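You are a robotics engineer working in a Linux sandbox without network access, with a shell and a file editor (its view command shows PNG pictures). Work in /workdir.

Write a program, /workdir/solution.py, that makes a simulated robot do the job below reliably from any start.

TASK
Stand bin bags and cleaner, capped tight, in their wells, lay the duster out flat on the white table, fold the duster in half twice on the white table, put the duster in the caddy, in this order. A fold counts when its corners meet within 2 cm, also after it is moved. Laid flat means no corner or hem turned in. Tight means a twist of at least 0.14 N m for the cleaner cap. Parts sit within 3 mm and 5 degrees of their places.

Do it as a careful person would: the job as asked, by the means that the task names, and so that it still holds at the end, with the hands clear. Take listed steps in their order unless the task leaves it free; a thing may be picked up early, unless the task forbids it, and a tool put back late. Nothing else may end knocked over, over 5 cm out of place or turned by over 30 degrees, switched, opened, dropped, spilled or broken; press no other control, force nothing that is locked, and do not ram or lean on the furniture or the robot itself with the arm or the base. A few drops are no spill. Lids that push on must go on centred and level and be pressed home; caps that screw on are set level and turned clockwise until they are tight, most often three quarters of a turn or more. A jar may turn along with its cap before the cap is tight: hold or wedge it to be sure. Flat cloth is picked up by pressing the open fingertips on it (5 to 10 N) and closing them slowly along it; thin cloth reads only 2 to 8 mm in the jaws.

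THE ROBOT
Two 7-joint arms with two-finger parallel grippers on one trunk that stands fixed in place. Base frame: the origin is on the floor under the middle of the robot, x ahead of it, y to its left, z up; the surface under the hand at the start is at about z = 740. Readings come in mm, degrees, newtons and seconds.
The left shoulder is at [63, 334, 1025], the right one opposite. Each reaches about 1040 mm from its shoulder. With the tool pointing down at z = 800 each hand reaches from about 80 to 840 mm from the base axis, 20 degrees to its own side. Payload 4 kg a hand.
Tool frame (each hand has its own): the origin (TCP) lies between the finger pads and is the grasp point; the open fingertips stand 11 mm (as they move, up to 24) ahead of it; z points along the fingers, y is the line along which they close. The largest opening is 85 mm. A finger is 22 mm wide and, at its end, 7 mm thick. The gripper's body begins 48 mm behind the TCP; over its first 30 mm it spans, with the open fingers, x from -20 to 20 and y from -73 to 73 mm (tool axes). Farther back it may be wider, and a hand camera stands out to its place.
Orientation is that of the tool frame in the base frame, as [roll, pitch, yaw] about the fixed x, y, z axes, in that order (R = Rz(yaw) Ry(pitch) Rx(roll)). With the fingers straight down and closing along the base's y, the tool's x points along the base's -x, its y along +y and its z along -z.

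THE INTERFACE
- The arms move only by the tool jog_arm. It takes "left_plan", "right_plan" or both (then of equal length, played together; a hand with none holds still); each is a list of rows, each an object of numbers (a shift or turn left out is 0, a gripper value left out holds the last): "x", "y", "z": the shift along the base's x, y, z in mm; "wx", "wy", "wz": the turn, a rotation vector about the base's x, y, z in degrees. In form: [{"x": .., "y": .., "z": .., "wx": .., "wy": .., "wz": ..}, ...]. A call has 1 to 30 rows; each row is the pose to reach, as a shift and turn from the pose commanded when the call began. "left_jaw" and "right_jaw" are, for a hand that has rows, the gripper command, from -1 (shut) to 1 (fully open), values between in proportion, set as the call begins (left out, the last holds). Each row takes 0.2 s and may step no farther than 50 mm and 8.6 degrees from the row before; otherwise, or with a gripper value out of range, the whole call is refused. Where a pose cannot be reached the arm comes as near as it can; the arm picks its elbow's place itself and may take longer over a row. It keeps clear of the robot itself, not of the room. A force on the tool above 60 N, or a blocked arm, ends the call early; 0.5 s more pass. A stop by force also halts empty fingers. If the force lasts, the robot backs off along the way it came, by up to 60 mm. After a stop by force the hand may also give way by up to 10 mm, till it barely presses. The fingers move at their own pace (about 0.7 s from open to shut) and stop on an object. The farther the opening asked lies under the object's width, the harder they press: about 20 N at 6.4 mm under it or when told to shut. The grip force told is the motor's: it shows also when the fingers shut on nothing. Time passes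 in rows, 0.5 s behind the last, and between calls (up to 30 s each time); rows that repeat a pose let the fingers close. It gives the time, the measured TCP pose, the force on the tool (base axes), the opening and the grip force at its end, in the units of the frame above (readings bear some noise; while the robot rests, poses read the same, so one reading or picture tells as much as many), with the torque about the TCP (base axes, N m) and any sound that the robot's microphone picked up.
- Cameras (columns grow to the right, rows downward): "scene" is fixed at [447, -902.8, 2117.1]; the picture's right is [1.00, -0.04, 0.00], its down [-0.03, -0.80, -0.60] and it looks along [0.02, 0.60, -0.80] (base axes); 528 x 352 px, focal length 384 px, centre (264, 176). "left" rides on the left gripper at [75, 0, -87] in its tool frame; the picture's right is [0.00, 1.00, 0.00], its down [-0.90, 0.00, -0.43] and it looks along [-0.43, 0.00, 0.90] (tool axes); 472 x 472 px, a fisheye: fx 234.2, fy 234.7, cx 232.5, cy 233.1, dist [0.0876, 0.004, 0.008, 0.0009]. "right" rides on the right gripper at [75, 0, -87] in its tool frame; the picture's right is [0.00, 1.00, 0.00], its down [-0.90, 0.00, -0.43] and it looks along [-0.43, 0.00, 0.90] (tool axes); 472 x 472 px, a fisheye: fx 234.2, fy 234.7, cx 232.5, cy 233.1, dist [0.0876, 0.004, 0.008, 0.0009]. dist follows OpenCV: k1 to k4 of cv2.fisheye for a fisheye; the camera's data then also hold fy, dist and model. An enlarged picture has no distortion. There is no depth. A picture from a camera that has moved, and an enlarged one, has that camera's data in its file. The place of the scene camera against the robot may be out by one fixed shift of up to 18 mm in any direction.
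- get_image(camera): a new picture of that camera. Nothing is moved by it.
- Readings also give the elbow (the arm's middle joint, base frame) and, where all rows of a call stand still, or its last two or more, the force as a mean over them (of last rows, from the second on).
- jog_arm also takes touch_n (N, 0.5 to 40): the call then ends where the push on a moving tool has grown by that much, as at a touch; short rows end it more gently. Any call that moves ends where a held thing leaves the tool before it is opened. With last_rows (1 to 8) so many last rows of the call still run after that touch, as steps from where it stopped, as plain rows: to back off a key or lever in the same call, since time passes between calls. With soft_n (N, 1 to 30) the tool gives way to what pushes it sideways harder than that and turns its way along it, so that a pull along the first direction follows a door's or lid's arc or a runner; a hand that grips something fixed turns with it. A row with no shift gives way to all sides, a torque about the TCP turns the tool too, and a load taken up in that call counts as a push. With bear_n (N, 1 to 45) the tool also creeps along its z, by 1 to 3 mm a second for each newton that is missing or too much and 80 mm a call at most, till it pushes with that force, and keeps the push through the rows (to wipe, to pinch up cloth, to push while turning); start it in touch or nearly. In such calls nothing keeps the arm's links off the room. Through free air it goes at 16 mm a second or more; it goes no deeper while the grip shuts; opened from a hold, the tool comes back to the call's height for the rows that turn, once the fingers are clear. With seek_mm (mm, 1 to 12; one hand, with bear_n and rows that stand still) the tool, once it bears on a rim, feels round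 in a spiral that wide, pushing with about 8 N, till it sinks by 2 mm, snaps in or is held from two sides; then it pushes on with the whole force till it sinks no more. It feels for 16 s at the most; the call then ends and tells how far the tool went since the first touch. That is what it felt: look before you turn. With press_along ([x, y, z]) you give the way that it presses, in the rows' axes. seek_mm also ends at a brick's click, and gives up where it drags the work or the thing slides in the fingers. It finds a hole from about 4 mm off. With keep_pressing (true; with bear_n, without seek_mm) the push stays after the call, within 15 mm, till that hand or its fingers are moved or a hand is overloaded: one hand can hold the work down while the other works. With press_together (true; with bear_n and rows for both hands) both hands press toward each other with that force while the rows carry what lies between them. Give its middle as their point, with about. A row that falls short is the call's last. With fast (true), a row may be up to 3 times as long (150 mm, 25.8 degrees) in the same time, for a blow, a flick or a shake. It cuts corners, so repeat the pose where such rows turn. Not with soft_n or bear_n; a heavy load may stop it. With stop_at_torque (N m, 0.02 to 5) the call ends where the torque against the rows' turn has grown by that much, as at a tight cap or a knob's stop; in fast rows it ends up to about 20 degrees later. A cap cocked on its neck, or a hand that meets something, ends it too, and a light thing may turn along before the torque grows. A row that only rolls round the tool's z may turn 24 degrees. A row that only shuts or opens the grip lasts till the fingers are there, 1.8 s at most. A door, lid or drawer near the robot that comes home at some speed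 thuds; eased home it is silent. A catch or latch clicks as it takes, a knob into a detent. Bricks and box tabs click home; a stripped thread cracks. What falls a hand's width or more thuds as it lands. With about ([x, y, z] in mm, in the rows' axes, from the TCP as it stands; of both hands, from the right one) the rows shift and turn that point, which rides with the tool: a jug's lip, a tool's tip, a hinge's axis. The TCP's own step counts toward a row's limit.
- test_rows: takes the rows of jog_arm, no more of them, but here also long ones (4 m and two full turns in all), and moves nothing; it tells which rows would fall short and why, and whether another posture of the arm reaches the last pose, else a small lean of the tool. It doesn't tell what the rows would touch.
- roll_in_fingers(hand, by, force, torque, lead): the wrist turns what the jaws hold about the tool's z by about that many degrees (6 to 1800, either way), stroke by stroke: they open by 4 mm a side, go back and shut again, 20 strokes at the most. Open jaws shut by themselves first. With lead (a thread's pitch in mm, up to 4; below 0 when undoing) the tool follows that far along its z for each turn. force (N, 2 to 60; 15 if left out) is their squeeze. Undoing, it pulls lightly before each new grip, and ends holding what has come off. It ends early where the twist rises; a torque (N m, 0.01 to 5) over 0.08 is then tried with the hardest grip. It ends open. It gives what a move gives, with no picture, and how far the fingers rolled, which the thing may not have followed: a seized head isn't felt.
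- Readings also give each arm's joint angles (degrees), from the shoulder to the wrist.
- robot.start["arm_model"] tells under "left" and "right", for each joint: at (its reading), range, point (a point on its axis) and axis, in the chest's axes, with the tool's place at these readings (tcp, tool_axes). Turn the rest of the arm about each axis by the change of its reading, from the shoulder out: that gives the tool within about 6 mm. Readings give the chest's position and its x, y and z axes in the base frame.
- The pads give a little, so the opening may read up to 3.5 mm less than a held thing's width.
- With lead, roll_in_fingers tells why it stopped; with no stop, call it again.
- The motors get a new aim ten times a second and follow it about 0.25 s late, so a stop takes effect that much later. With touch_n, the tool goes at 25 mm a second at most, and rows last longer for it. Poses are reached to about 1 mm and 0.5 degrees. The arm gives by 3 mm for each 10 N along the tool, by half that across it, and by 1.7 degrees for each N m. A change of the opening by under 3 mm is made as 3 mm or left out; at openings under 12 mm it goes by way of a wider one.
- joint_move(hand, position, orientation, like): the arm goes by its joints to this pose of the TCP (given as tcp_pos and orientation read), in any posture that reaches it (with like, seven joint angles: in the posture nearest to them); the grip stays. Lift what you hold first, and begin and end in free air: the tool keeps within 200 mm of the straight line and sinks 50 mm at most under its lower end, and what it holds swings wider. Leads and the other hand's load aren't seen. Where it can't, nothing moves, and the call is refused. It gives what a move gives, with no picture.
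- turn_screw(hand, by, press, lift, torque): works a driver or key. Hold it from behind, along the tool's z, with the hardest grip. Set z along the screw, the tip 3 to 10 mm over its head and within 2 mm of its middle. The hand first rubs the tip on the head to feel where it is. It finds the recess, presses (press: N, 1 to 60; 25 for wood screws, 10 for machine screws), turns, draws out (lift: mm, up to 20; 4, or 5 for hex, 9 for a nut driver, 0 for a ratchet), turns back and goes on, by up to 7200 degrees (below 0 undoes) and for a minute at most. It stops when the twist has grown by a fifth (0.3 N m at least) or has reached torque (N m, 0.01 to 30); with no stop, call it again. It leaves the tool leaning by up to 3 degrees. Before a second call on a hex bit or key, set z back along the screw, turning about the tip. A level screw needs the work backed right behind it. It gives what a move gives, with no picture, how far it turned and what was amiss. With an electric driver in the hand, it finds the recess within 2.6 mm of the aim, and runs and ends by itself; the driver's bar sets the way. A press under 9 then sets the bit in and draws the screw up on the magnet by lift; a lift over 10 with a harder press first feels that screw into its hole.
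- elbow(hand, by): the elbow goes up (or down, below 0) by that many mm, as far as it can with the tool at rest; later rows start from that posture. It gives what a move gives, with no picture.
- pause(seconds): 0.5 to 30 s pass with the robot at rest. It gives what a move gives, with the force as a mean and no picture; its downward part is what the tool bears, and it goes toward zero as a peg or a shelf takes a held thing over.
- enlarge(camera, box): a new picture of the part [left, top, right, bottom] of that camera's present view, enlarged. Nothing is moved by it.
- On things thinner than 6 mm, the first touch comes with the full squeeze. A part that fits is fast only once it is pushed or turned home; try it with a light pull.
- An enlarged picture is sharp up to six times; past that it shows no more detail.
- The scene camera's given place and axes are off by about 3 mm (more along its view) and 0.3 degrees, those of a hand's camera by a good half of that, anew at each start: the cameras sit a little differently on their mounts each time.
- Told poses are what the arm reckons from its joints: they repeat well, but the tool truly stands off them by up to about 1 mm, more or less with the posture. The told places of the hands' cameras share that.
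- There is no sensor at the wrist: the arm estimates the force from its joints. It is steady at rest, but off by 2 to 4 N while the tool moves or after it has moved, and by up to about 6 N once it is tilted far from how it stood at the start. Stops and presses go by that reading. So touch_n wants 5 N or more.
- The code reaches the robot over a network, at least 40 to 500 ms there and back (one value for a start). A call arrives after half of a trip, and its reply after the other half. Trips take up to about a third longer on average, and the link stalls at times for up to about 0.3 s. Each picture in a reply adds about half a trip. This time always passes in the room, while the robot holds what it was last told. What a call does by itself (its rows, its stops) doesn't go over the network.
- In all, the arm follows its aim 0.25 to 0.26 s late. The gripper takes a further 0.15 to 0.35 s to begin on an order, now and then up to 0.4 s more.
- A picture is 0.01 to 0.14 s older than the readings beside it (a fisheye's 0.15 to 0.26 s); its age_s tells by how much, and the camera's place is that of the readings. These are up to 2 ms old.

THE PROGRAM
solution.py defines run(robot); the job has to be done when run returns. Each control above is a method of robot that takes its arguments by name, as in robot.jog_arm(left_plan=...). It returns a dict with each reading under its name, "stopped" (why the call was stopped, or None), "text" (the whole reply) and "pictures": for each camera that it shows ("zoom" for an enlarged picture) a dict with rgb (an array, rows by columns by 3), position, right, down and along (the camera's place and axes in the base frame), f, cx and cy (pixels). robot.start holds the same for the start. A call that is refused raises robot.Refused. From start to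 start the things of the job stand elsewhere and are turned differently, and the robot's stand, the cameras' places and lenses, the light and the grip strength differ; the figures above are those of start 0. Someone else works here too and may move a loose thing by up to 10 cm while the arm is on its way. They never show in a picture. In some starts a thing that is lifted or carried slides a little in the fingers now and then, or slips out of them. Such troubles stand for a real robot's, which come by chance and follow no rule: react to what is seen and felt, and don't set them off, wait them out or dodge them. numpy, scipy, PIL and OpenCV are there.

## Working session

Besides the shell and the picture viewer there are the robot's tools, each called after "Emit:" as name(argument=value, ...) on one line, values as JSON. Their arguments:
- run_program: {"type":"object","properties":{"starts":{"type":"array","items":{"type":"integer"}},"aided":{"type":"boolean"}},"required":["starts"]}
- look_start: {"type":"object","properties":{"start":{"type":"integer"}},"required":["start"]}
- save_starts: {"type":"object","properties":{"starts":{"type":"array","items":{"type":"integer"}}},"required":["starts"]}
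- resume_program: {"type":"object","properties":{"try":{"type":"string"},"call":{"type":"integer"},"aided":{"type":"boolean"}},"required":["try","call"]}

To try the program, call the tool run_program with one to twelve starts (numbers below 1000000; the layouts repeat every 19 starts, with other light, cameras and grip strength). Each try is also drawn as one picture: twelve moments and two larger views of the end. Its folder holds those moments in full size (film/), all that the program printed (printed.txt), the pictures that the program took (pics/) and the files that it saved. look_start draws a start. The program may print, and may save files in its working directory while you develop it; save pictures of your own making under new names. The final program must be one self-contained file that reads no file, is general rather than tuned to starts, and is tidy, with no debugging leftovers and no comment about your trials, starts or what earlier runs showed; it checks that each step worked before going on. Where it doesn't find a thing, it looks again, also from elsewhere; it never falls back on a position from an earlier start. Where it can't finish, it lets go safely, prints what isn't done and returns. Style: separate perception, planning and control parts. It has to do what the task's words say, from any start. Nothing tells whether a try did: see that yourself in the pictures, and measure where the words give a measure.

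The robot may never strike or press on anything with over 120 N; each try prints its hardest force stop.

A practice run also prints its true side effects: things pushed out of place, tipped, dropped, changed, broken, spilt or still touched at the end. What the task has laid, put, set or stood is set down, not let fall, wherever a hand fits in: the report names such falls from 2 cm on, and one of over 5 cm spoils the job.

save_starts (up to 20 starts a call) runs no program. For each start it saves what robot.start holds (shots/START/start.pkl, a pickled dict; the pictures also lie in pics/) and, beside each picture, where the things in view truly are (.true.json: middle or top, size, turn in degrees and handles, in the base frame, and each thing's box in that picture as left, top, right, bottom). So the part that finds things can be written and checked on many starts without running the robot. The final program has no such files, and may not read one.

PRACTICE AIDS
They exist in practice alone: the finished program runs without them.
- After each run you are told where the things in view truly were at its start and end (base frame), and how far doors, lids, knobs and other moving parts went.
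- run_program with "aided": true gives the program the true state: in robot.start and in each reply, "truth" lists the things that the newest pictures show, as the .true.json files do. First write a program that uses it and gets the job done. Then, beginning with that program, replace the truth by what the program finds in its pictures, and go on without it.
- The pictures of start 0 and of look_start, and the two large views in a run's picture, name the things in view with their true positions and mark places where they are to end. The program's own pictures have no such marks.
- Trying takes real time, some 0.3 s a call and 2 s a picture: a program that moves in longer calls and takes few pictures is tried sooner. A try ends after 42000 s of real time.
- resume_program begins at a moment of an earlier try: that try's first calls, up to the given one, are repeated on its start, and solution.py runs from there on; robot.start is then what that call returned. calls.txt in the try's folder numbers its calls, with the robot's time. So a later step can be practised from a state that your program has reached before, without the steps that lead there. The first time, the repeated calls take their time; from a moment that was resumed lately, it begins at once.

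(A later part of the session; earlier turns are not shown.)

```bash
cd /workdir; cat src/a_geometry.py src/b_vision.py
```

```text
"""Pack the cleaning caddy: bin bags, capped cleaner, and the duster laid out and folded twice.

Parts: geometry, perception (pictures to places), planning (places to poses),
control (poses to robot calls) and the job itself.  Lengths are mm, angles degrees.
"""
import math
from dataclasses import dataclass, field, replace
from functools import cached_property
from itertools import product

import cv2
import numpy as np
from scipy import ndimage, optimize, signal
from scipy.spatial.transform import Rotation

# ======================================================================
# Geometry
# ======================================================================

HANDS = ("left", "right")
TABLE_Z = 740.0
TABLE_SIZE = np.array([580.0, 1200.0])
FINGERS_DOWN = np.diag([-1.0, 1.0, -1.0])


def vec(*values):
    return np.array(values, float)


def at_height(point, z):
    return vec(point[0], point[1], z)


def norm(v):
    return float(np.linalg.norm(v))


def unit(v):
    return np.asarray(v, float) / max(norm(v), 1e-9)


def heading(v):
    return math.degrees(math.atan2(v[1], v[0]))


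def direction(angle):
    return vec(math.cos(math.radians(angle)), math.sin(math.radians(angle)))


def wrap(angle, period=360.0):
    return (angle + period / 2) % period - period / 2


def cross2(a, b):
    return a[0] * b[1] - a[1] * b[0]


def left_of(v):
    return vec(-v[1], v[0])


def turn_matrix(rotvec):
    return Rotation.from_rotvec(rotvec, degrees=True).as_matrix()


def turn_between(start, end):
    return Rotation.from_matrix(end @ start.T).as_rotvec(degrees=True)


@dataclass
class Pose:
    """A tool pose: fingers down, turned by `yaw`, their tips then swung out by `lean` (x, y)."""
    point: np.ndarray
    yaw: float
    lean: np.ndarray = field(default_factory=lambda: np.zeros(2))

    @property
    def axes(self):
        swing = turn_matrix([self.lean[1], -self.lean[0], 0.0])
        return swing @ turn_matrix([0.0, 0.0, self.yaw]) @ FINGERS_DOWN

    def shifted(self, x=0.0, y=0.0, z=0.0):
        return replace(self, point=self.point + vec(x, y, z))

    def at(self, z):
        return replace(self, point=at_height(self.point, z))

    def backed(self, distance):
        return replace(self, point=self.point - self.axes[:, 2] * distance)

    def toward(self, other, share):
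        return Pose(self.point + (other.point - self.point) * share,
                    self.yaw + (other.yaw - self.yaw) * share,
                    self.lean + (other.lean - self.lean) * share)

    @staticmethod
    def from_axes(point, axes, yaw_near):
        along = axes[:, 2]
        lean = unit(along[:2]) * math.degrees(math.acos(np.clip(-along[2], -1, 1)))
        level = turn_matrix([-lean[1], lean[0], 0.0]) @ axes
        return Pose(point, yaw_near + wrap(heading(level[:, 1]) - 90 - yaw_near), lean)


class Camera:
    """Projection of one picture, pinhole or fisheye."""

    def __init__(self, data):
        self.rgb = data.get("rgb")
        self.position = np.asarray(data["position"], float)
        self.axes = np.array([data["right"], data["down"], data["along"]], float)
        self.focal = vec(data["f"], data.get("fy", data["f"]))
        self.centre = vec(data["cx"], data["cy"])
        self.dist = np.asarray(data["dist"], float) if data.get("model") == "fisheye" else None

    def _fisheye_radius(self, angle):
        return angle * (1 + sum(k * angle ** (2 * i + 2) for i, k in enumerate(self.dist)))

    def project(self, points):
        local = (np.asarray(points, float) - self.position) @ self.axes.T
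        if self.dist is None:
            scale = 1 / np.maximum(local[..., 2], 1e-6)
        else:
            radius = np.hypot(local[..., 0], local[..., 1]) + 1e-9
            scale = self._fisheye_radius(np.arctan2(radius, local[..., 2])) / radius
        return self.centre + self.focal * local[..., :2] * scale[..., None] + PIXEL_SHIFT

    def rays(self, pixels):
        flat = (np.asarray(pixels, float) - PIXEL_SHIFT - self.centre) / self.focal
        depth = np.ones(flat.shape[:-1])
        if self.dist is not None:
            radius = np.linalg.norm(flat, axis=-1) + 1e-9
            angles = np.linspace(0, 1.5, 600)
            angle = np.interp(radius, self._fisheye_radius(angles), angles)
            flat, depth = flat * (np.sin(angle) / radius)[..., None], np.cos(angle)
        rays = np.concatenate([flat, depth[..., None]], -1) @ self.axes
        return rays / np.linalg.norm(rays, axis=-1, keepdims=True)

    def slide(self, point, z):
        """The place at height z that lies on the same line of sight as `point`."""
        ray = np.asarray(point, float) - self.position
        return self.position + ray * ((z - self.position[2]) / ray[..., 2:3])


PIXEL_SHIFT = -0.5


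# ======================================================================
# Perception
# ======================================================================

class TopView:
    """Pictures from one viewpoint, redrawn as seen from straight above on the level z.

    Rows run along x and columns along y; later pictures cover earlier ones.
    """

    def __init__(self, cameras, centre, half, z, step):
        self.camera, self.z, self.step = cameras[0], z, step
        half = np.broadcast_to(np.asarray(half, float), 2)
        self.origin = np.asarray(centre, float)[:2] - half
        rows, columns = np.mgrid[:int(2 * half[0] / step), :int(2 * half[1] / step)]
        self.places = np.dstack([self.origin[0] + rows * step, self.origin[1] + columns * step,
                                 np.full(rows.shape, z)])
        self.rgb = np.ones(rows.shape + (3,), np.float32)
        self.seen = np.zeros(rows.shape, bool)
        for camera in cameras:
            pixels = camera.project(self.places).astype(np.float32)
            last = vec(*camera.rgb.shape[1::-1]) - 1
            margin = np.minimum(pixels, last - pixels).min(-1)
            share = np.where(self.seen, np.clip((margin - 2) / 12, 0, 1), margin > 0)[..., None]
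            drawn = cv2.remap(camera.rgb.astype(np.float32), pixels[..., 0], pixels[..., 1], cv2.INTER_CUBIC,
                              borderMode=cv2.BORDER_REPLICATE)
            self.rgb += (share * (drawn.clip(1, 255) - self.rgb)).astype(np.float32)
            self.seen |= margin > 0

    def place(self, cell):
        return self.origin + np.asarray(cell, float) * self.step

    def cell(self, place):
        return (np.asarray(place, float)[..., :2] - self.origin) / self.step

    def sample(self, image, places):
        cells = np.moveaxis(self.cell(places), -1, 0)
        return ndimage.map_coordinates(np.asarray(image, np.float32), cells, order=1, mode="nearest")

    def disc(self, diameter):
        size = int(diameter / self.step) | 1
        return cv2.getStructuringElement(cv2.MORPH_ELLIPSE, (size, size))

    def morph(self, image, operation, diameter):
        if image.dtype == bool:
            return cv2.morphologyEx(image.astype(np.uint8), operation, self.disc(diameter)) > 0
        return cv2.morphologyEx(image, operation, self.disc(diameter))

    def blur(self, image, sigma):
        return cv2.GaussianBlur(np.asarray(image, np.float32), (0, 0), sigma / self.step)

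    def outline_of(self, mask):
        contours, _ = cv2.findContours(mask.astype(np.uint8), cv2.RETR_EXTERNAL, cv2.CHAIN_APPROX_NONE)
        return self.place(max(contours, key=len)[:, 0, ::-1]) if contours else np.zeros((0, 2))


def largest_patch(mask):
    labels, count = ndimage.label(mask)
    if not count:
        return mask
    return ndimage.binary_fill_holes(labels == 1 + np.argmax(np.bincount(labels.ravel())[1:]))


def colour_gains(rgb):
    """The factors that take out the colour cast which the brightest grey parts of a picture show."""
    pixels = rgb.reshape(-1, 3)[::7].astype(float)
    grey = pixels[pixels.min(1) > 0.7 * pixels.max(1)]
    white = grey[grey.sum(1) >= np.percentile(grey.sum(1), 70)].mean(0)
    return (white.mean() / white).astype(np.float32)


def ramp(values, low, high):
    return np.clip((values - low) / (high - low), 0, 1)


def colour_shares(rgb):
    """How much each pixel is of the caddy's blue, of the cleaner's teal, and black."""
    red, green, blue = np.moveaxis(rgb.astype(np.float32), -1, 0)
    blueness = ramp(np.minimum(blue - red, 2.5 * (blue - green)) / (blue + 10), 0.12, 0.24)
    teal = ramp((green - red) / (green + 10), 0.05, 0.2) * ramp((green - blue) / (green + 10), 0.0, 0.05)
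    teal *= ramp((blue - red) / (green + 10), -0.02, 0.04)
    black = ramp(green / np.percentile(green, 85), 0.6, 0.4) * (1 - blueness) * (1 - teal)
    return {"blue": blueness, "teal": teal, "black": black}


# ----------------------------------------------------------------------
# Table and caddy
# ----------------------------------------------------------------------

@dataclass
class Table:
    """The white table's top, from its near right corner `low` to its far left corner `high`."""
    low: np.ndarray
    high: np.ndarray

    def holds(self, places, margin=0.0):
        places = np.asarray(places)[..., :2]
        return ((places > self.low + margin) & (places < self.high - margin)).all(-1)


def find_table(camera):
    """The table, from a picture of its near and left edges; None if they do not show."""
    view = TopView([camera], (370, 400), (230, 400), TABLE_Z, 2.0)
    light = np.log(view.blur(view.rgb.mean(-1), 1.5) + 10)
    grey = view.blur(view.rgb[..., 2], 2) > 0.7 * view.blur(view.rgb[..., 1], 2) - 3
    usable = view.morph(view.seen & grey, cv2.MORPH_ERODE, 16)
    usable[:6] = usable[-6:] = usable[:, :6] = usable[:, -6:] = False

    def edges(light, usable, sign):
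        light = ndimage.uniform_filter1d(light, 7, axis=1)
        rise = np.roll(light, -1, axis=0) - np.roll(light, 1, axis=0)
        step = rise - (np.roll(rise, 4, axis=0) + np.roll(rise, -4, axis=0)) / 2
        sharp = np.tanh(np.minimum(np.abs(rise), np.abs(step)) / 0.04) * usable * np.where(rise * sign > 0, 1, 0.55)
        share = sharp.sum(1) / np.maximum(usable.sum(1), 0.6 * usable.shape[1])
        rising = np.where(share > 0.62, (np.abs(rise) * usable).sum(1), 0)
        return np.flatnonzero((rising > 0) & (rising == ndimage.maximum_filter1d(rising, 21)))

    middle = slice(0, int(view.cell(vec(0, 480))[1]))
    near = edges(light[:, middle], usable[:, middle], 1)
    if not len(near):
        return None
    top = slice(near[-1] + 5, near[-1] + 130)
    left = edges(light[top].T, usable[top].T, -1)
    left = left[left > middle.stop]
    if not len(left):
        return None
    corner = view.place((near[-1], left[0]))
    return Table(corner - vec(0, TABLE_SIZE[1]), corner + vec(TABLE_SIZE[0], 0))


def find_left_edge(camera, near):
    """The y of the table's left edge, from a close view of it from straight above."""
    view = TopView([camera], near, (70, 10), TABLE_Z, 0.5)
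    rise = np.abs(np.gradient(np.log(view.blur(view.rgb.mean(-1), 1) + 10), axis=1))
    return view.place((0, np.median(rise, axis=0).argmax()))[1]


CADDY_SIZE = vec(220, 300)
CADDY_RIM_Z = TABLE_Z + 30
WELL_RIM_Z = TABLE_Z + 45
CADDY_FLOOR_Z = TABLE_Z + 4


@dataclass
class Caddy:
    """The caddy's middle, the way from its wells to its tray, and how large it showed against its true size."""
    middle: np.ndarray
    to_tray: np.ndarray
    scale: float

    def place(self, across, along):
        return self.middle + vec(self.to_tray[1], -self.to_tray[0]) * across + self.to_tray * along

    def gap(self, places):
        """How far the places lie outside the caddy's walls."""
        offset = np.asarray(places)[..., :2] - self.middle
        local = np.abs(np.stack([cross2(offset.T, self.to_tray).T, offset @ self.to_tray], -1))
        return np.linalg.norm(np.maximum(local - CADDY_SIZE / 2, 0), axis=-1)

    @property
    def tray(self):
        return self.place(0, 40)


def blue_patch(cameras, table):
    """The outline of the largest blue patch over the table, at the height of the caddy's rim."""
    view = TopView(cameras, (table.low + table.high) / 2, TABLE_SIZE / 2, CADDY_RIM_Z, 1.5)
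    mask = view.morph((colour_shares(view.rgb)["blue"] > 0.5) & view.seen, cv2.MORPH_OPEN, 4)
    outline = view.outline_of(largest_patch(view.morph(mask, cv2.MORPH_CLOSE, 12)))
    return outline if len(outline) > 200 else None


def fit_caddy(outline):
    """The caddy, if the outline is that of its whole rim; the wells are taken to be to the right."""
    middle, sides, angle = cv2.minAreaRect(outline.astype(np.float32))
    size = np.sort(sides) + 1.25
    scale = size.sum() / CADDY_SIZE.sum()
    if abs(scale - 1) > 0.055 or np.abs(size / scale - CADDY_SIZE).max() > 4:
        return None
    lengthwise = direction(angle + (90 if sides[1] > sides[0] else 0))
    return Caddy(vec(*middle), lengthwise * np.sign(lengthwise[1]), float(scale))


# ----------------------------------------------------------------------
# Round things
# ----------------------------------------------------------------------

@dataclass(frozen=True)
class Round:
    """A round thing.

    `rims` are the radii of the circles on its top, whose edge has the colour `top`, if any.
    Its side has the colour `side` at the `marked` heights and not at the `plain` ones.
    """
    name: str
    radius: float
    height: float
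    rims: tuple
    top: str
    side: str = ""
    marked: tuple = ()
    plain: tuple = ()


ROLL = Round("bin bag roll", 18.0, 120.0, (17.8,), "black", "black", (8, 30, 53, 97, 113), (66, 84))
BOTTLE = Round("cleaner bottle", 25.0, 140.0, (3.5, 11.5, 12.5), "", "teal", (51, 96.5), (20, 36, 112))
CAP = Round("cleaner cap", 17.0, 21.0, (17.0,), "teal", "teal", (4, 17))
CAPPED = replace(BOTTLE, name="capped cleaner", height=147.0, rims=CAP.rims, top=CAP.top)
SMALL_WELL = Round("small well", 23.0, 45.0, (20.8, 22.6), "blue")
LARGE_WELL = Round("large well", 30.0, 45.0, (25.8, 28.0, 29.9), "blue")
WELL_PLACES = {SMALL_WELL: (-56, -112), LARGE_WELL: (52, -112)}


class SideView:
    """One picture's colours, for asking where on the table a round thing shows."""

    def __init__(self, camera, table):
        self.camera, self.table = camera, table
        self.shares = colour_shares(camera.rgb)

    def _sample(self, colour, points, against_table):
        pixels = self.camera.project(points)
        share = ndimage.map_coordinates(self.shares[colour], np.moveaxis(pixels[..., ::-1], -1, 0), order=1)
        if colour == "black" and against_table:
            share *= self.table.holds(self.camera.slide(points, TABLE_Z), 3)
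        return share

    def match(self, thing, feet, axis):
        """From 0 to 1, how like the thing the picture is where it would run from `feet` along `axis`."""
        front = self.camera.position - feet
        front -= np.outer(front @ axis, axis)
        front /= np.linalg.norm(front, axis=1, keepdims=True) + 1e-9
        side = np.cross(axis, front)

        def share(height, offsets, against_table=True):
            return np.mean([self._sample(thing.side, feet + axis * height + front * ahead + side * aside,
                                         against_table) for ahead, aside in offsets], axis=0)

        def facing(height):
            return share(height, [direction(angle) * thing.radius for angle in (-50, -17, 17, 50)],
                         against_table=height * axis[2] < 20)

        beside = [(0, -thing.radius - 7), (0, thing.radius + 7)]
        marks = [facing(height) - 0.7 * share(height, beside) for height in thing.marked]
        plain = np.mean([facing(height) for height in thing.plain or (-6, thing.height + 6)], axis=0)
        if thing is CAP and axis[2]:
            marks.append(share(thing.height, [(ahead, aside) for ahead in (-10, 0, 10) for aside in (-10, 0, 10)]))
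            plain = share(thing.height, [(-thing.radius - 7, 0)]) + share(0, [(thing.radius + 7, 0)])
        return (np.min(marks, axis=0) + np.mean(marks, axis=0)) / 2 - 0.6 * plain


def level_axes(angles):
    return [np.append(direction(angle), 0) for angle in angles]


def likely_places(views, thing, low, high, axes=((0, 0, 1),), step=3.0):
    """(match, middle, axis) of the places between two corners that look most like the thing."""
    grid = np.mgrid[low[0]:high[0]:step, low[1]:high[1]:step].reshape(2, -1).T
    found = []
    for axis in np.asarray(axes, float):
        height = thing.height / 2 if axis[2] else thing.radius
        middles = np.column_stack([grid, np.full(len(grid), TABLE_Z + height)])
        matches = np.array([view.match(thing, middles - axis * thing.height / 2, axis) for view in views])
        match = (np.sort(matches, axis=0)[-2:].mean(0)).clip(0)
        for _ in range(3):
            best = match.argmax()
            found.append((float(match[best]), middles[best], axis))
            match[np.linalg.norm(grid - grid[best], axis=1) < 30] = 0
    return sorted(found, key=lambda place: -place[0])


def circles(middle, radii):
    return middle + np.array([direction(angle) for angle in range(0, 360, 10)]) * radii[:, None, None]


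def find_rims(camera, thing, near, reach):
    """The middle of the thing's top within `reach` of `near`, and from 0 to 1 how clearly it shows."""
    outer = max(thing.rims) + 2
    view = TopView([camera], near, reach + outer, near[2], 0.25)
    slope_x, slope_y = np.gradient(np.log(view.blur(view.rgb[..., 0], 0.3) + 10))
    slope = (slope_x + 1j * slope_y) * view.seen
    edges = slope ** 2 / (np.abs(slope) ** 2 + 0.007 ** 2)
    half = int(outer / view.step)
    x, y = np.mgrid[-half:half + 1, -half:half + 1] * view.step
    within = np.linalg.norm(view.places[..., :2] - near[:2], axis=-1) <= reach

    def scores(scale):
        rings = sum(np.exp(-0.5 * ((np.hypot(x, y) - radius * scale) / 0.25) ** 2) for radius in thing.rims)
        return within * signal.fftconvolve(edges, rings / rings.sum() * np.exp(-2j * np.arctan2(y, x)), "same").real

    score = max(map(scores, np.linspace(0.965, 1.035, 7)), key=np.max)
    peak = np.unravel_index(score.argmax(), score.shape)
    if score[peak] <= 0:
        return near, 0.0
    labels, _ = ndimage.label(score > 0.85 * score[peak])
    middle = view.place(ndimage.center_of_mass(score * (labels == labels[peak])))
    rims = circles(middle, max(thing.rims) - vec(0.4, 0.9, 1.4))
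    shares = {colour: view.sample(share, rims).mean(1).max() for colour, share in colour_shares(view.rgb).items()}
    fits = shares[thing.top] > 0.4 if thing.top else shares["blue"] + shares["teal"] < 0.4
    return at_height(middle, near[2]), float(score[peak] * fits)


def shows_hollow(camera, top):
    """Whether the cap, seen from straight above, shows the ring of its inner wall instead of a plain top."""
    view = TopView([camera], top, CAP.radius, top[2], 0.25)
    light = view.sample(view.blur(view.rgb.mean(-1), 0.4), circles(top[:2], np.arange(8, 15.1, 0.5)))
    return np.percentile(light.min(0) / light.max(0), 75) < 0.72
```

```bash
cd /workdir; cat src/e_planning.py src/g_control.py src/j_job.py
```

```text
# ======================================================================
# Planning
# ======================================================================

SHOULDERS = {"left": vec(60, 330, 1025), "right": vec(60, -330, 1025)}
UPPER_ARM, FOREARM, WRIST_TO_TCP = 421.0, 314.0, 310.0
CAMERA_ON_TOOL = vec(75, 0, -87)


def other(hand):
    return HANDS[hand == "left"]


def outward(hand, point):
    return unit(np.asarray(point)[:2] - SHOULDERS[hand][:2])


def easy_yaw(hand, point):
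    """The yaw at which the last wrist joint is in the middle of its range."""
    return 180 + heading(outward(hand, point))


def yaw_closing_along(hand, point, line, then_turn=0.0):
    """The yaw that shuts the fingers along `line` and leaves the wrist room for a later turn."""
    middle = easy_yaw(hand, point) - then_turn / 2
    return middle + wrap(heading(line) - 90 - middle, 180)


def comfortable(hand, pose):
    """Whether the arm, elbow up, reaches the pose with its elbow and wrist clear of their ends."""
    along = pose.axes[:, 2]
    reach = pose.point - WRIST_TO_TCP * along - SHOULDERS[hand]
    span = norm(reach)
    if not 278 < span < 724:
        return False
    pitch = (math.atan2(reach[2], norm(reach[:2]))
             - math.acos((FOREARM ** 2 + span ** 2 - UPPER_ARM ** 2) / (2 * FOREARM * span)))
    forearm = np.append(unit(reach[:2]) * math.cos(pitch), math.sin(pitch))
    return forearm @ along > math.cos(math.radians(108))


def within_reach(hand, pose):
    """The pose, leaning as little as it must for the arm to reach it."""
    out = outward(hand, pose.point)
    near = norm(pose.point[:2] - SHOULDERS[hand][:2]) < 300 and pose.point[2] < 900
    for extra in range(80):
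        leaning = replace(pose, lean=pose.lean + out * (-extra if near else extra))
        if comfortable(hand, leaning):
            return leaning
    return pose


def strain(hand, pose):
    """How much more than the pose asks the hand has to lean to get there."""
    reached = within_reach(hand, pose)
    return norm(reached.lean - pose.lean) if comfortable(hand, reached) else 90.0


def tips_ahead(opening):
    return float(np.interp(opening, (20, 32, 45, 60, 70, 85), (24, 23.3, 22, 19, 16.5, 11)))


def tips_pose(hand, tips, yaw, lean=(0, 0), opening=0.0):
    """The pose that has the middle of the fingertips at `tips`."""
    pose = Pose(tips, yaw, vec(*lean))
    lean = within_reach(hand, pose.backed(tips_ahead(opening))).lean
    return replace(pose, lean=lean).backed(tips_ahead(opening))


def viewing_pose(hand, target, distance, yaw=180.0):
    """A pose whose camera sees `target` from `distance` above, well clear of the fingers."""
    pose = Pose(np.asarray(target, float), yaw)
    for _ in range(4):
        point = target - pose.axes @ (CAMERA_ON_TOOL + vec(0, 0, distance))
        pose = within_reach(hand, Pose(point, yaw, pose.lean * 0.5))
    return pose


def overhead_pose(hand, target, distance):
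    """A viewing pose with the camera turned to the robot's side of the hand if the target is near the shoulder."""
    near = norm(target[:2] - SHOULDERS[hand][:2]) < 330
    return viewing_pose(hand, target, distance, easy_yaw(hand, target) + 140 if near else 180.0)


def rows_needed(start, end, step):
    return math.ceil(max(norm(end.point - start.point) / step, norm(turn_between(start.axes, end.axes)) / 8,
                         abs(end.yaw - start.yaw) / 8, 0.1) - 1e-6)


def plan_rows(starts, goals, steps):
    """Poses, one list a hand and all equally long, that run through the goals in even steps."""
    rows = {hand: [pose] for hand, pose in starts.items()}

    def parts(ends, step):
        begins = {hand: rows[hand][-1] for hand in ends}
        count = max(rows_needed(begins[hand], end, step) for hand, end in ends.items())
        return [{hand: begins[hand].toward(end, (i + 1) / count) for hand, end in ends.items()} for i in range(count)]

    def reachable(poses):
        return {hand: within_reach(hand, pose) for hand, pose in poses.items()}

    for index, step in enumerate(steps):
        for part in parts(reachable({hand: way[min(index, len(way) - 1)] for hand, way in goals.items()}), step):
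            for row in parts(reachable(part), 49):
                for hand, pose in row.items():
                    rows[hand].append(pose)
    return rows


@dataclass(frozen=True)
class Hold:
    """How a thing is held from above: how far its foot hangs below the TCP, and how wide it is there."""
    thing: Round
    hang: float
    width: float


HOLDS = {hold.thing: hold for hold in (Hold(ROLL, 98, 36), Hold(BOTTLE, 102, 50), Hold(CAP, 26, 34),
                                       Hold(CAPPED, 150, 34))}


def side_hold(top):
    """The left hand's pose round a standing bottle, its camera uppermost and clear of the cap."""
    return Pose(at_height(top + vec(0, 3, 0), TABLE_Z + 40), 90.0, vec(0, -75))


def hand_outline(opening):
    """Points on the outside of the hand, in its tool frame."""
    half = opening / 2
    parts = [((-11, 11), (-half - 14, half + 14), (-24, 0)),
             ((-20, 20), (-half - 32, half + 32), (20, 50)),
             ((-20, 20), (-70, -35, 35, 70), (60, 90)),
             ((-55, 0, 50, 100), (-17, 17), (85, 120)),
             ((-40, 0, 40, 80), (-48, 0, 48), (145,))]
    return np.array([(x, y, -behind) for xs, ys, behinds in parts for x in xs for y in ys for behind in behinds])


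def clearance(pose, opening, standing, caddy):
    """How near the hand comes to the caddy and to the things, given as {thing: middle of its top}."""
    points = pose.point + hand_outline(opening) @ pose.axes.T
    gaps = [np.hypot(caddy.gap(points), np.maximum(points[:, 2] - WELL_RIM_Z, 0))]
    for thing, top in standing.items():
        aside = np.linalg.norm(points[:, :2] - top[:2], axis=1) - thing.radius
        gaps.append(np.hypot(np.maximum(aside, 0), np.maximum(points[:, 2] - top[2] - 4, 0)))
    return float(np.min(gaps))


def clearest_grasp(hand, point, opening, standing, caddy):
    """The upright pose at the point that keeps the hand clear with the least turn of the wrist."""
    poses = [Pose(point, 180.0 + turn) for turn in range(-135, 136, 15)]
    return max(poses, key=lambda pose: min(clearance(pose, opening, standing, caddy), 25)
               - abs(pose.yaw - easy_yaw(hand, point)) / 40)


def passing_height(start, end, load, standing, caddy):
    """The height at which the hand and its load clear everything on the straight way between two poses."""
    foot = [np.append(direction(angle) * load.thing.radius * share, load.hang)
            for angle in range(0, 360, 30) for share in (0.5, 1)]
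    outline = np.vstack([hand_outline(load.width), foot])
    poses = [start.toward(end, share).at(0) for share in np.linspace(0, 1, 40)]
    parts = np.vstack([pose.point + outline @ pose.axes.T for pose in poses])
    under = np.where(caddy.gap(parts) < 15, WELL_RIM_Z, TABLE_Z)
    for thing, top in standing.items():
        near = np.linalg.norm(parts[:, :2] - top[:2], axis=1) < thing.radius + 25
        under[near] = np.maximum(under[near], top[2])
    return float((under - parts[:, 2]).max()) + 20


def tipping_site(table, caddy, standing):
    """The place on the table where the right hand has most room to lean to both sides over a fallen thing."""
    def room(spot):
        poses = [Pose(at_height(spot + vec(0, aside), TABLE_Z + 27), yaw, vec(0, lean)).backed(back)
                 for aside, yaw, lean, back in product((-30, 30), (90, 270), range(-45, 46, 15), (12, 40, 70))]
        return min(min(clearance(pose, 70, standing, caddy), 20) - strain("right", pose) / 4 for pose in poses)

    spots = [vec(x, caddy.middle[1] + y) for y in range(300, -121, -60)
             for x in (max(table.low[0] + 110, 420), table.low[0] + 80)]
    return max((spot for spot in spots if caddy.gap(spot) > 70), key=room)


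def free_spot(wanted, table, caddy, standing, room):
    """The place on the table nearest to `wanted` with so much room round it."""
    spots = wanted + np.mgrid[-200:201:10, -200:201:10].reshape(2, -1).T
    free = table.holds(spots, 60) & (caddy.gap(spots) > 70)
    for top in standing.values():
        free &= np.linalg.norm(spots - top[:2], axis=1) > room
    return spots[np.argmin(np.linalg.norm(spots - wanted, axis=1) + 1e4 * ~free)]


# ======================================================================
# Control
# ======================================================================

FULLY_OPEN = 85.0
MOST_ROWS = 30


class Trouble(Exception):
    """A step did not work; the message says what was seen or felt."""


class Lost(Trouble):
    """A thing shows in none of the looks for it."""


class Rig:
    """The robot's two hands and their cameras, moved and aimed in the base frame."""

    def __init__(self, robot):
        self.robot = robot
        self.reading = dict(robot.start)
        self.lenses = {}
        self.gains = {}
        self.camera_error = {hand: np.zeros(3) for hand in HANDS}

    def call(self, name, **arguments):
        try:
            reply = getattr(self.robot, name)(**arguments)
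        except self.robot.Refused as refusal:
            raise Trouble(f"the robot refused {name} ({refusal})") from refusal
        self.reading.update(reply)
        return reply

    # Readings

    def point(self, hand):
        return vec(*self.reading[hand + "_tcp_pos"])

    def axes(self, hand):
        return Rotation.from_euler("xyz", self.reading[hand + "_orientation"], degrees=True).as_matrix()

    def pose(self, hand):
        last_joint = self.reading[hand + "_joint angles"][6] * (-1 if hand == "left" else 1)
        return Pose.from_axes(self.point(hand), self.axes(hand), easy_yaw(hand, self.point(hand)) + last_joint)

    def opening(self, hand):
        return self.reading[hand + "_opening"]

    def force(self, hand):
        return vec(*self.reading[hand + "_wrist_force"])

    def twist(self, hand):
        return self.reading[hand + "_ft_torque"][2]

    # Moves

    @staticmethod
    def _jaws(hands, opening):
        if opening is None:
            return {}
        return {hand + "_jaw": float(np.clip(2 * opening / FULLY_OPEN - 1, -1, 1)) for hand in hands}

    @staticmethod
    def _row(base, pose):
        values = (*(pose.point - base.point), *turn_between(base.axes, pose.axes))
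        return {key: round(float(value), 3) for key, value in zip(("x", "y", "z", "wx", "wy", "wz"), values)}

    def move(self, goals, step=45.0, opening=None, hold=0, **options):
        """Take each hand through its goals, `step` mm a row; tell whether nothing cut the move short."""
        goals = {hand: way if isinstance(way, list) else [way] for hand, way in goals.items()}
        legs = max(len(way) for way in goals.values())
        rows = plan_rows({hand: self.pose(hand) for hand in goals}, goals, np.broadcast_to(step, legs))
        rows = {hand: poses + poses[-1:] * hold for hand, poses in rows.items()}
        for first in range(0, max(map(len, rows.values())) - 1, MOST_ROWS):
            plans = {hand + "_plan": [self._row(poses[first], pose)
                                      for pose in poses[first + 1:first + 1 + MOST_ROWS]]
                     for hand, poses in rows.items()}
            reply = self.call("jog_arm", **plans, **self._jaws(goals, opening), **options)
            if reply["stopped"] or "out of reach" in reply["text"]:
                return False
        return True

    def insist(self, goals, **options):
        """Move, and go on if cloth that slides off the fingers has ended the call."""
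        return self.move(goals, **options) or self.move(goals, **options)

    def aim(self, hand, pose):
        """Go to the pose, and correct what is left of the arm's error."""
        pose = within_reach(hand, pose)
        for _ in range(3):
            self.move({hand: pose})
            if norm(self.point(hand) - pose.point) < 0.4 and norm(turn_between(self.axes(hand), pose.axes)) < 0.25:
                return

    def travel(self, hand, pose, height, **options):
        """Go to the pose by way of at least that height."""
        now = self.pose(hand)
        return self.move({hand: [now.at(max(now.point[2], height)), pose.at(max(pose.point[2], height)), pose]},
                         **options)

    def stay(self, hands, rows, opening=None, **options):
        plans = {hand + "_plan": [{"z": 0.0}] * rows for hand in hands}
        return self.call("jog_arm", **plans, **self._jaws(hands, opening), **options)

    def bear(self, hands, force):
        """Creep down till each hand presses with about that force and sinks no more."""
        for _ in range(6):
            heights = {hand: self.point(hand)[2] for hand in hands}
            self.stay(hands, 4, bear_n=force, press_along=[0, 0, -1])
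            if all(self.force(hand)[2] > force - 3 and self.point(hand)[2] > z - 1.5 for hand, z in heights.items()):
                return

    def roll(self, hand, angle, **options):
        """Turn the hand about the upright, anticlockwise seen from above."""
        steps = math.ceil(abs(angle) / (10 if options else 20))
        rows = [{"wz": angle * (step + 1) / steps} for step in range(steps)]
        return self.call("jog_arm", **{hand + "_plan": rows + rows[-1:]}, **options)

    def unwind(self, hand, pose):
        """Go to the pose: by the joints, with the elbow up and the wrist untwisted, or else straight."""
        side = -1 if hand == "left" else 1
        like = [side * heading(outward(hand, pose.point)), 20, 0, 85, 0, 75,
                side * (pose.yaw - easy_yaw(hand, pose.point))]
        orientation = Rotation.from_matrix(pose.axes).as_euler("xyz", degrees=True)
        try:
            self.call("joint_move", hand=hand, position=pose.point.tolist(), orientation=orientation.tolist(),
                      like=[float(angle) for angle in like])
        except Trouble:
            self.move({hand: pose})

    # Pictures

    def picture(self, hand):
        data = self.call("get_image", camera=hand)["pictures"][hand]
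        to_tool = self.axes(hand).T
        self.lenses[hand] = (data, to_tool @ (data["position"] - self.point(hand)),
                             {key: to_tool @ data[key] for key in ("right", "down", "along")})
        if hand not in self.gains:
            self.gains[hand] = colour_gains(data["rgb"])
        return self._camera(hand, data)

    def _camera(self, hand, data):
        return Camera({**data, "rgb": data["rgb"] * self.gains[hand],
                       "position": data["position"] - self.axes(hand) @ self.camera_error[hand]})

    def correct_camera(self, hand, distance, scale, shift=(0, 0)):
        """Allow for the camera's showing things shifted and `scale` times their size from that far above."""
        self.camera_error[hand] += self.axes(hand).T @ vec(*shift, distance * (1 - 1 / scale))

    def close_up(self, hand, centre, half):
        """An enlarged picture of the level square round `centre`; None if that is out of view."""
        if hand not in self.lenses:
            self.picture(hand)
        data, mount, axes = self.lenses[hand]
        tool = self.axes(hand)
        lens = Camera({**data, "position": self.point(hand) + tool @ mount,
                       **{key: tool @ axis for key, axis in axes.items()}})
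        square = vec((1, 1, 0), (1, -1, 0), (-1, 1, 0), (-1, -1, 0), (1, 0, 0), (-1, 0, 0), (0, 1, 0), (0, -1, 0))
        pixels = lens.project(centre + square * np.append(np.broadcast_to(half, 2), 0))
        size = vec(*lens.rgb.shape[1::-1])
        low, high = np.clip(pixels.min(0), 20, size - 20), np.clip(pixels.max(0), 20, size - 20)
        if (high - low).min() < 12:
            return None
        box = [int(low[0]), int(low[1]), math.ceil(high[0]), math.ceil(high[1])]
        return self.enlarged(hand, box)

    def enlarged(self, hand, box):
        if hand not in self.lenses:
            self.picture(hand)
        return self._camera(hand, self.call("enlarge", camera=hand, box=box)["pictures"]["zoom"])


# ======================================================================
# The job
# ======================================================================

def look_round(rig, scene):
    for hand in HANDS:
        rig.unwind(hand, REST[hand])
    scene.locate_table()
    scene.locate_caddy()
    scene.calibrate_camera()
    scene.survey([ROLL, BOTTLE, CAP])


def look_back(stowing):
    stowing.check_well(ROLL, SMALL_WELL)
    stowing.check_well(CAPPED, LARGE_WELL)


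def run(robot):
    rig = Rig(robot)
    scene = Scene(rig)
    stowing, folding = Stowing(rig, scene), Folding(rig, scene)
    steps = {
        "find the things": lambda: look_round(rig, scene),
        "stand the bin bags in their well": lambda: stowing.persist(stowing.stand_in_well, ROLL, SMALL_WELL),
        "cap the cleaner tight": lambda: stowing.persist(stowing.cap_cleaner),
        "stand the cleaner in its well": lambda: stowing.persist(stowing.stand_in_well, CAPPED, LARGE_WELL),
        "lay the duster out, fold it twice and put it in the caddy": folding.fold_and_stow,
        "see that bin bags and cleaner still stand in their wells": lambda: look_back(stowing),
    }
    for done, (name, step) in enumerate(steps.items()):
        try:
            step()
        except Trouble as trouble:
            print(f"Stopped, since {trouble}. Not done: {'; '.join(list(steps)[done:])}.")
            break
        print(f"Done: {name}.")
    try:
        folding.hands.let_go()
    except Trouble as trouble:
        print(f"The hands are not clear, since {trouble}.")
```

```bash
cd /workdir; cat src/i_duster.py
```

```text
# ----------------------------------------------------------------------
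# The duster
# ----------------------------------------------------------------------

ROUNDS = 24
ATTEMPTS = 14
MOST_GAP = 20.0
DUSTER_VIEW, PACK_VIEW = 400.0, 300.0


class ClothHands:
    """Looks at the duster, pinches it and lets it go."""

    def __init__(self, rig, scene):
        self.rig, self.scene = rig, scene
        self.centre = None

    def rest(self, *hands):
        for hand in hands:
            pose = self.rig.pose(hand)
            if norm(pose.point - REST[hand].point) > 20:
                self.rig.insist({hand: pose.at(max(pose.point[2], CLEAR_Z))}, opening=FULLY_OPEN)
                self.rig.unwind(hand, REST[hand])

    def look(self, z=TABLE_Z + 4, distance=DUSTER_VIEW, aside=(0, 0), camera=None):
        """A sharp view of the whole duster from above, `aside` of its middle, by the nearer hand if none is named."""
        rig, table = self.rig, self.scene.table
        spots = [table.low + spot for spot in vec((200, 650), (250, 950), (250, 300), (400, 650))]
        for _ in range(9):
            hand = camera or ("left" if self.centre[1] > table.low[1] + 760 else "right")
            self.rest(other(hand))
            rig.insist({hand: rig.pose(hand).at(max(rig.point(hand)[2], CLEAR_Z))}, opening=FULLY_OPEN)
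            rig.unwind(hand, overhead_pose(hand, at_height(self.centre + aside, z), distance))
            rig.stay([hand], 1)
            outline = ClothView([rig.picture(hand)], (table.low + table.high) / 2, TABLE_SIZE / 2 + 30, z, 2).outline()
            if len(outline) < 100:
                if not spots:
                    break
                self.centre = spots.pop(0)
                continue
            low, high = outline.min(0) - 15, outline.max(0) + 15
            seen_from, self.centre = self.centre, (low + high) / 2
            if norm(self.centre - seen_from) < 80:
                counts = np.ceil((high - low) / 200).astype(int)
                half = (high - low) / counts / 2
                tiles = [rig.close_up(hand, at_height(low + half * (2 * vec(*tile) + 1), z), half + 6)
                         for tile in np.ndindex(*counts)]
                return ClothView([tile for tile in tiles if tile], self.centre, (high - low) / 2, z, 0.7)
        raise Lost("the duster was not found on the table")

    def hover(self, pinches):
        rig = self.rig
        opening = max(pinch.stack.opening for pinch in pinches.values())
        self.rest(*(hand for hand in HANDS if hand not in pinches))
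        ways = {hand: [pinch.start.at(CLEAR_Z), pinch.start.shifted(z=55)] for hand, pinch in pinches.items()}
        if not rig.move(ways, opening=opening, hold=1):
            raise Trouble("the hands did not get over the duster")

    def pinch(self, pinches, force=7):
        """Press the open fingertips on the duster and close them along it, the inner ones staying put."""
        rig = self.rig
        stack = next(iter(pinches.values())).stack
        rig.move({hand: pinch.start for hand, pinch in pinches.items()}, step=20)
        rig.bear(pinches, force)
        for share in (0.66, 0.33, 0):
            width = stack.ridge + (stack.opening - stack.ridge) * share
            self._slide(pinches, width, width if share else 0, force)
        rig.move({hand: rig.pose(hand).shifted(*pinch.inward * 4, 12) for hand, pinch in pinches.items()}, step=12)
        self.check_hold(pinches)

    def _slide(self, pinches, width, opening, force, shares=(0.15, 0.6, 1)):
        goals = {}
        for hand, pinch in pinches.items():
            now, was = self.rig.pose(hand), self.rig.opening(hand)
            fingertips = now.backed(-tips_ahead(was)).point[2] + was / 2 * math.sin(math.radians(now.lean @ pinch.inward))
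            goals[hand] = [now.toward(pinch.pose(width, fingertips), share) for share in shares]
        self.rig.move(goals, opening=opening, bear_n=force, press_along=[0, 0, -1])

    def check_hold(self, hands):
        if min(self.rig.opening(hand) for hand in hands) < 1.8:
            raise Trouble("the duster is not between the fingers")

    def carry(self, ways, step):
        arrived = self.rig.move(ways, step=step, hold=1)
        self.check_hold(ways)
        if not arrived:
            raise Trouble("the duster could not be carried all the way")

    def release(self, outward, stack, opening, force=5):
        """Pin the duster under one finger of each hand while the other one opens `outward`."""
        rig = self.rig
        rig.bear(outward, force)
        pins = {}
        for hand, way in outward.items():
            pose = rig.pose(hand)
            tips = pose.backed(-tips_ahead(0)).point[:2]
            pins[hand] = Pinch(hand, tips - way * rig.opening(hand) / 2, -way, pose.yaw, stack,
                               tilt=pose.lean @ left_of(-way))
        for width in np.linspace(stack.ridge, opening, 4)[1:]:
            self._slide(pins, width, width, force, shares=(0, 0.5, 1))
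        rig.move({hand: rig.pose(hand).shifted(z=15) for hand in outward}, step=8)
        rig.insist({hand: rig.pose(hand).shifted(z=60) for hand in outward}, step=20)

    def slip_out(self, opening, way):
        """Open the left hand a little and draw it level out from under what it held."""
        rig = self.rig
        rig.move({"left": rig.pose("left").shifted(z=7)}, opening=opening, hold=2)
        rig.insist({"left": rig.pose("left").shifted(*way, 7)}, step=9)
        rig.insist({"left": rig.pose("left").shifted(*way * 0.4, 90)})

    def stroke(self, strokes, layers, opening, yaws, turn=0.0, step=14):
        """Press the fingertips on the duster and slide them along, given as {hand: (place, shift)}."""
        rig = self.rig

        def over(hand, share, z):
            place, shift = strokes[hand]
            return tips_pose(hand, at_height(place + shift * share, z), yaws[hand] + turn * share, opening=opening)

        self.rest(*(hand for hand in HANDS if hand not in strokes))
        rig.insist({hand: [rig.pose(hand).at(CLEAR_Z), over(hand, 0, CLEAR_Z), over(hand, 0, TABLE_Z + 55)]
                    for hand in strokes}, opening=opening)
        rig.move({hand: over(hand, 0, TABLE_Z + 3 + 4 * layers) for hand in strokes}, step=10)
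        rig.bear(strokes, 5.5)
        heights = {hand: rig.pose(hand).backed(-tips_ahead(opening)).point[2] for hand in strokes}
        rig.move({hand: [over(hand, share, z) for share in (0.03, 0.25, 0.5, 0.75, 0.97, 1)]
                  for hand, z in heights.items()}, step=step, bear_n=5.5, press_along=[0, 0, -1])
        rig.insist({hand: [rig.pose(hand).shifted(z=rise) for rise in (15, 100)] for hand in strokes}, step=[8, 40])

    def clamp(self, grip, opening, thickness, overreach=0):
        """Bring the left hand level round an overhanging edge and shut it; tell whether it holds all layers."""
        rig, inward = self.rig, unit(grip.lean)
        around = grip.shifted(*inward * overreach, -6)
        before = around.shifted(*inward * -62)
        self.rest("right")
        rig.move({"left": [replace(before.shifted(z=130), lean=grip.lean * 0.6), before.shifted(z=60), before]},
                 opening=opening, hold=1)
        if rig.move({"left": around}, step=12, hold=1, touch_n=10):
            rig.move({"left": around.toward(grip, 0.8)}, opening=0.55 * opening, hold=2)
            rig.move({"left": grip}, opening=0, hold=3)
            if thickness[0] < rig.opening("left") < thickness[1]:
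                return True
            rig.stay(["left"], 2, opening=0.55 * opening)
        rig.insist({"left": before})
        return False

    def let_go(self):
        """Set down whatever the hands still hold of the duster, and take them away."""
        rig = self.rig
        for hand in HANDS:
            pose = rig.pose(hand)
            if 1 < rig.opening(hand) < 25 and pose.point[2] > TABLE_Z + 60:
                over_caddy = self.scene.caddy.gap(pose.point) < 40
                rig.move({hand: pose.at(TABLE_Z + (85 if over_caddy else 50))}, step=25)
        for hand in HANDS:
            if rig.opening(hand) < 25:
                rig.stay([hand], 2, opening=50)
        self.rest(*HANDS)


class Folding:
    """Lays the duster out flat, folds it twice and puts it in the caddy's tray."""

    def __init__(self, rig, scene):
        self.rig, self.scene = rig, scene
        self.hands = ClothHands(rig, scene)
        self.chance = np.random.default_rng(0)

    def fold_and_stow(self):
        """Do all of it, and begin anew with laying out as long as a step fails or the corners do not meet.

        Early attempts must keep a margin for what the pictures cannot show; the last one is stowed in any case.
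        """
        self.hands.centre = flat_middle(self.scene.table, self.scene.caddy) + vec(60, 280)
        for left in reversed(range(ATTEMPTS)):
            limit = MOST_GAP - min(left / 2, 4)
            try:
                corners = self.lay_flat()
                self.match_cameras(corners)
                strip = self.fold_first(self.smooth(corners))
                if left:
                    self.check_gap(strip.gap_of_pairs(), limit - 3, "after the first fold")
                pack = self.fold_second(strip)
                if left:
                    self.check_gap(pack.gap_of_four(*FAR_RIGHT), MOST_GAP - 1, "after the second fold")
                self.check_gap(self.put_in_tray(pack).gap_of_four(*NEAR_LEFT), limit, "in the caddy")
                return
            except Trouble as trouble:
                if not left or isinstance(trouble, Lost):
                    raise
                print(f"Trouble: {trouble}.")
                self.hands.let_go()

    @staticmethod
    def check_gap(gap, limit, when):
        if gap > limit:
            raise Trouble(f"the duster's corners lie about {gap:.0f} mm apart {when}")
        print(f"The duster's corners meet within about {gap:.0f} mm {when}.")

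    # Laying out

    def lay_flat(self):
        """Shake the duster out till it lies flat where it can be folded; return its corners."""
        table, caddy = self.scene.table, self.scene.caddy
        middle = flat_middle(table, caddy)
        area = stalls = 0
        for _ in range(ROUNDS):
            view = self.hands.look()
            corners = view.flat_corners()
            if corners is not None and self._foldable(corners, middle):
                return corners
            stalls = stalls + 1 if abs(view.area - area) < 0.02 * DUSTER_SIDE ** 2 else 0
            area, least_turn = view.area, (0, 0, 45, 0, 45, 180)[stalls % 6]
            try:
                if spread := plan_spread(view.hem_runs(), table, caddy, self.chance, least_turn):
                    self._spread(spread, middle)
                elif trail := plan_trail(view, table, caddy, self.chance):
                    self._trail(*trail, middle)
                elif pinch := tray_pinch(view, caddy):
                    self._fetch(pinch, middle)
                else:
                    raise Trouble("no edge of the duster is within reach")
            except Trouble as trouble:
                print(f"Trouble: {trouble}.")
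                self.hands.let_go()
        raise Trouble("the duster did not come to lie flat")

    def _foldable(self, corners, middle):
        return (norm(corners.mean(0) - middle) < 40 and abs(heading(corners[1] - corners[0])) < 12
                and self.scene.caddy.gap(corners).min() > 25 and self.scene.table.holds(corners, 4).all())

    def _spread(self, spread, middle):
        hands = self.hands
        hands.hover(spread.pinches)
        hands.pinch(spread.pinches)
        hands.carry(spread.ways(middle), step=[30] + [40] * 5 + [25] * 4)
        hands.centre = middle
        hands.release({hand: vec(-spread.side, 0) for hand in HANDS}, SINGLE, 60)

    def _trail(self, pinch, turn, middle):
        hands = self.hands
        hands.hover({"left": pinch})
        hands.pinch({"left": pinch})
        hands.carry({"left": trail_way(pinch, turn, middle)}, step=[30, 45, 45, 30, 25])
        hands.centre = middle + vec(-20, 70)
        hands.release({"left": -direction(heading(pinch.inward) + turn)}, SINGLE, 60)

    def _fetch(self, pinch, middle):
        hands = self.hands
        hands.hover({"right": pinch})
        hands.pinch({"right": pinch})
        hands.carry({"right": fetch_way(pinch, middle)}, step=25)
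        hands.centre = middle
        hands.let_go()

    def match_cameras(self, corners):
        """Once: make the left camera see the flat duster as the right one does, then measure the table with it."""
        rig, scene = self.rig, self.scene
        if rig.camera_error["left"].any():
            return
        seen = self.hands.look(camera="left").flat_corners(least_area=0.9)
        if seen is not None:
            scale = norm(seen - seen.mean(0)) / norm(corners - corners.mean(0))
            rig.correct_camera("left", DUSTER_VIEW, scale, (seen - corners).mean(0))
            scene.measure_left_edge(strip_edge(scene.table, scene.caddy)[0] - 40)

    def smooth(self, corners):
        """Pull the flat duster taut from corner to corner; return where its corners then are."""
        for strokes in smoothing_strokes(corners):
            yaws = {hand: yaw_closing_along(hand, place, left_of(shift)) for hand, (place, shift) in strokes.items()}
            self.hands.stroke(strokes, 1, 20, yaws, step=3)
        corners = self.hands.look().flat_corners(least_area=0.93)
        if corners is None:
            raise Trouble("the duster does not lie flat after smoothing")
        return corners

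    # Folding

    def fold_first(self, corners):
        """Lift the duster by its middle line and lay it down double; return the strip that this makes."""
        hands, pinches = self.hands, ridge_pinches(corners)
        edge = strip_edge(self.scene.table, self.scene.caddy)
        hands.hover(pinches)
        hands.pinch(pinches)
        hands.carry(ridge_ways(pinches, edge), step=[25, 25] + [18] * 6)
        hands.centre = edge - vec(DUSTER_SIDE / 4, 0)
        hands.release({hand: vec(-1, 0) for hand in HANDS}, RIDGE, 50)
        return self.inspect(2)

    def fold_second(self, strip):
        """Take the strip's left end at the table's edge and turn it over onto the right one."""
        hands, length = self.hands, strip.length
        for inset in (52, 64, 42):
            strip = self._draw_to_left_edge(strip, length)
            grip, *arch = flip_way(strip, length, self.scene.table, inset)
            if hands.clamp(grip, 70, (4.5, 12), overreach=16):
                break
            strip = self.inspect(2)
        else:
            raise Trouble("the left hand did not close on the duster's overhanging end")
        hands.carry({"left": arch}, step=25)
        hands.centre = strip.middle - strip.left * DUSTER_SIDE / 4
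        hands.slip_out(26, unit(arch[-1].lean) * -47)
        return self.inspect(4, corner=FAR_RIGHT)

    def _draw_to_left_edge(self, strip, length):
        """Slide the strip till its left end overhangs; that end may droop, so the right one is watched."""
        hands = self.hands
        for _ in range(4):
            shift = vec(0, self.scene.table.high[1] + END_OVERHANG - length - strip.corner(1, -1)[1])
            if abs(shift[1]) < 5:
                return strip
            place = strip.middle + strip.left * (88 if shift[1] > 0 else -60)
            hands.stroke({"left": (place, shift)}, 2, 70, {"left": 270.0})
            hands.centre = strip.middle + shift
            strip = self.inspect(2)
        raise Trouble("the duster did not slide to the table's left edge")

    def inspect(self, layers, floor_z=TABLE_Z, corner=(0, 0)):
        """Look at the duster from above its middle or a corner, and check the shape that so many layers give it."""
        distance = DUSTER_VIEW if layers == 2 else PACK_VIEW
        folded = Folded(self.hands.look(floor_z + 4 * layers, distance, corner * vec(55, 72)))
        if np.abs(folded.size - 8 - DUSTER_SIDE * vec(0.5, 2 / layers)).max() > 24:
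            raise Trouble(f"the duster does not lie in {layers} even layers")
        return folded

    # Into the tray

    def put_in_tray(self, pack):
        """Take the pack by its four corners at the table's edge and lay it in the tray."""
        hands, scene = self.hands, self.scene
        pack = self._turn_round(pack)
        scene.locate_caddy()
        for inset in (36, 44, 30):
            pack = self._slide_to_near_edge(pack)
            place = vec(scene.table.low[0] - 17, pack.corner(-1, 1)[1] - inset)
            if hands.clamp(clamp_pose(at_height(place, TABLE_Z + 9), 68), 76, (7.3, 20)):
                break
            pack = self.inspect(4)
        else:
            raise Trouble("the left hand did not close on the folded duster's corners")
        hands.carry({"left": tray_way(place, scene.caddy)}, step=[20] * 4 + [35, 20] + [15] * 5)
        hands.centre = scene.caddy.tray
        hands.slip_out(36, unit(self.rig.pose("left").lean) * -52)
        return self.inspect(4, CADDY_FLOOR_Z, NEAR_LEFT)

    def _turn_round(self, pack):
        """Turn the pack half round on the table, so that its open corner comes to the near left."""
        goal = overhang_place(self.scene.table) + vec(0, -DUSTER_SIDE / 4)
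        goal[0] = max(self.scene.table.low[0] + 125, 400)
        self.hands.stroke({"left": (pack.middle, goal - pack.middle)}, 4, 70, {"left": 270.0}, turn=-180 - pack.skew)
        self.hands.centre = goal
        return self.inspect(4)

    def _slide_to_near_edge(self, pack):
        hands = self.hands
        goal = overhang_place(self.scene.table) + pack.size * vec(0.5, -0.5)
        depth = pack.size[0]
        for _ in range(4):
            shift = goal - pack.middle - vec(pack.size[0] - depth, 0) / 2
            if abs(shift[0]) < 7 and abs(shift[1]) < 20 and abs(pack.skew) < 6:
                return pack
            hands.stroke({"left": (pack.middle, shift)}, 4, 60, {"left": 180.0}, turn=-pack.skew)
            hands.centre = goal
            pack = self.inspect(4)
        raise Trouble("the folded duster did not slide to the table's near edge")
```

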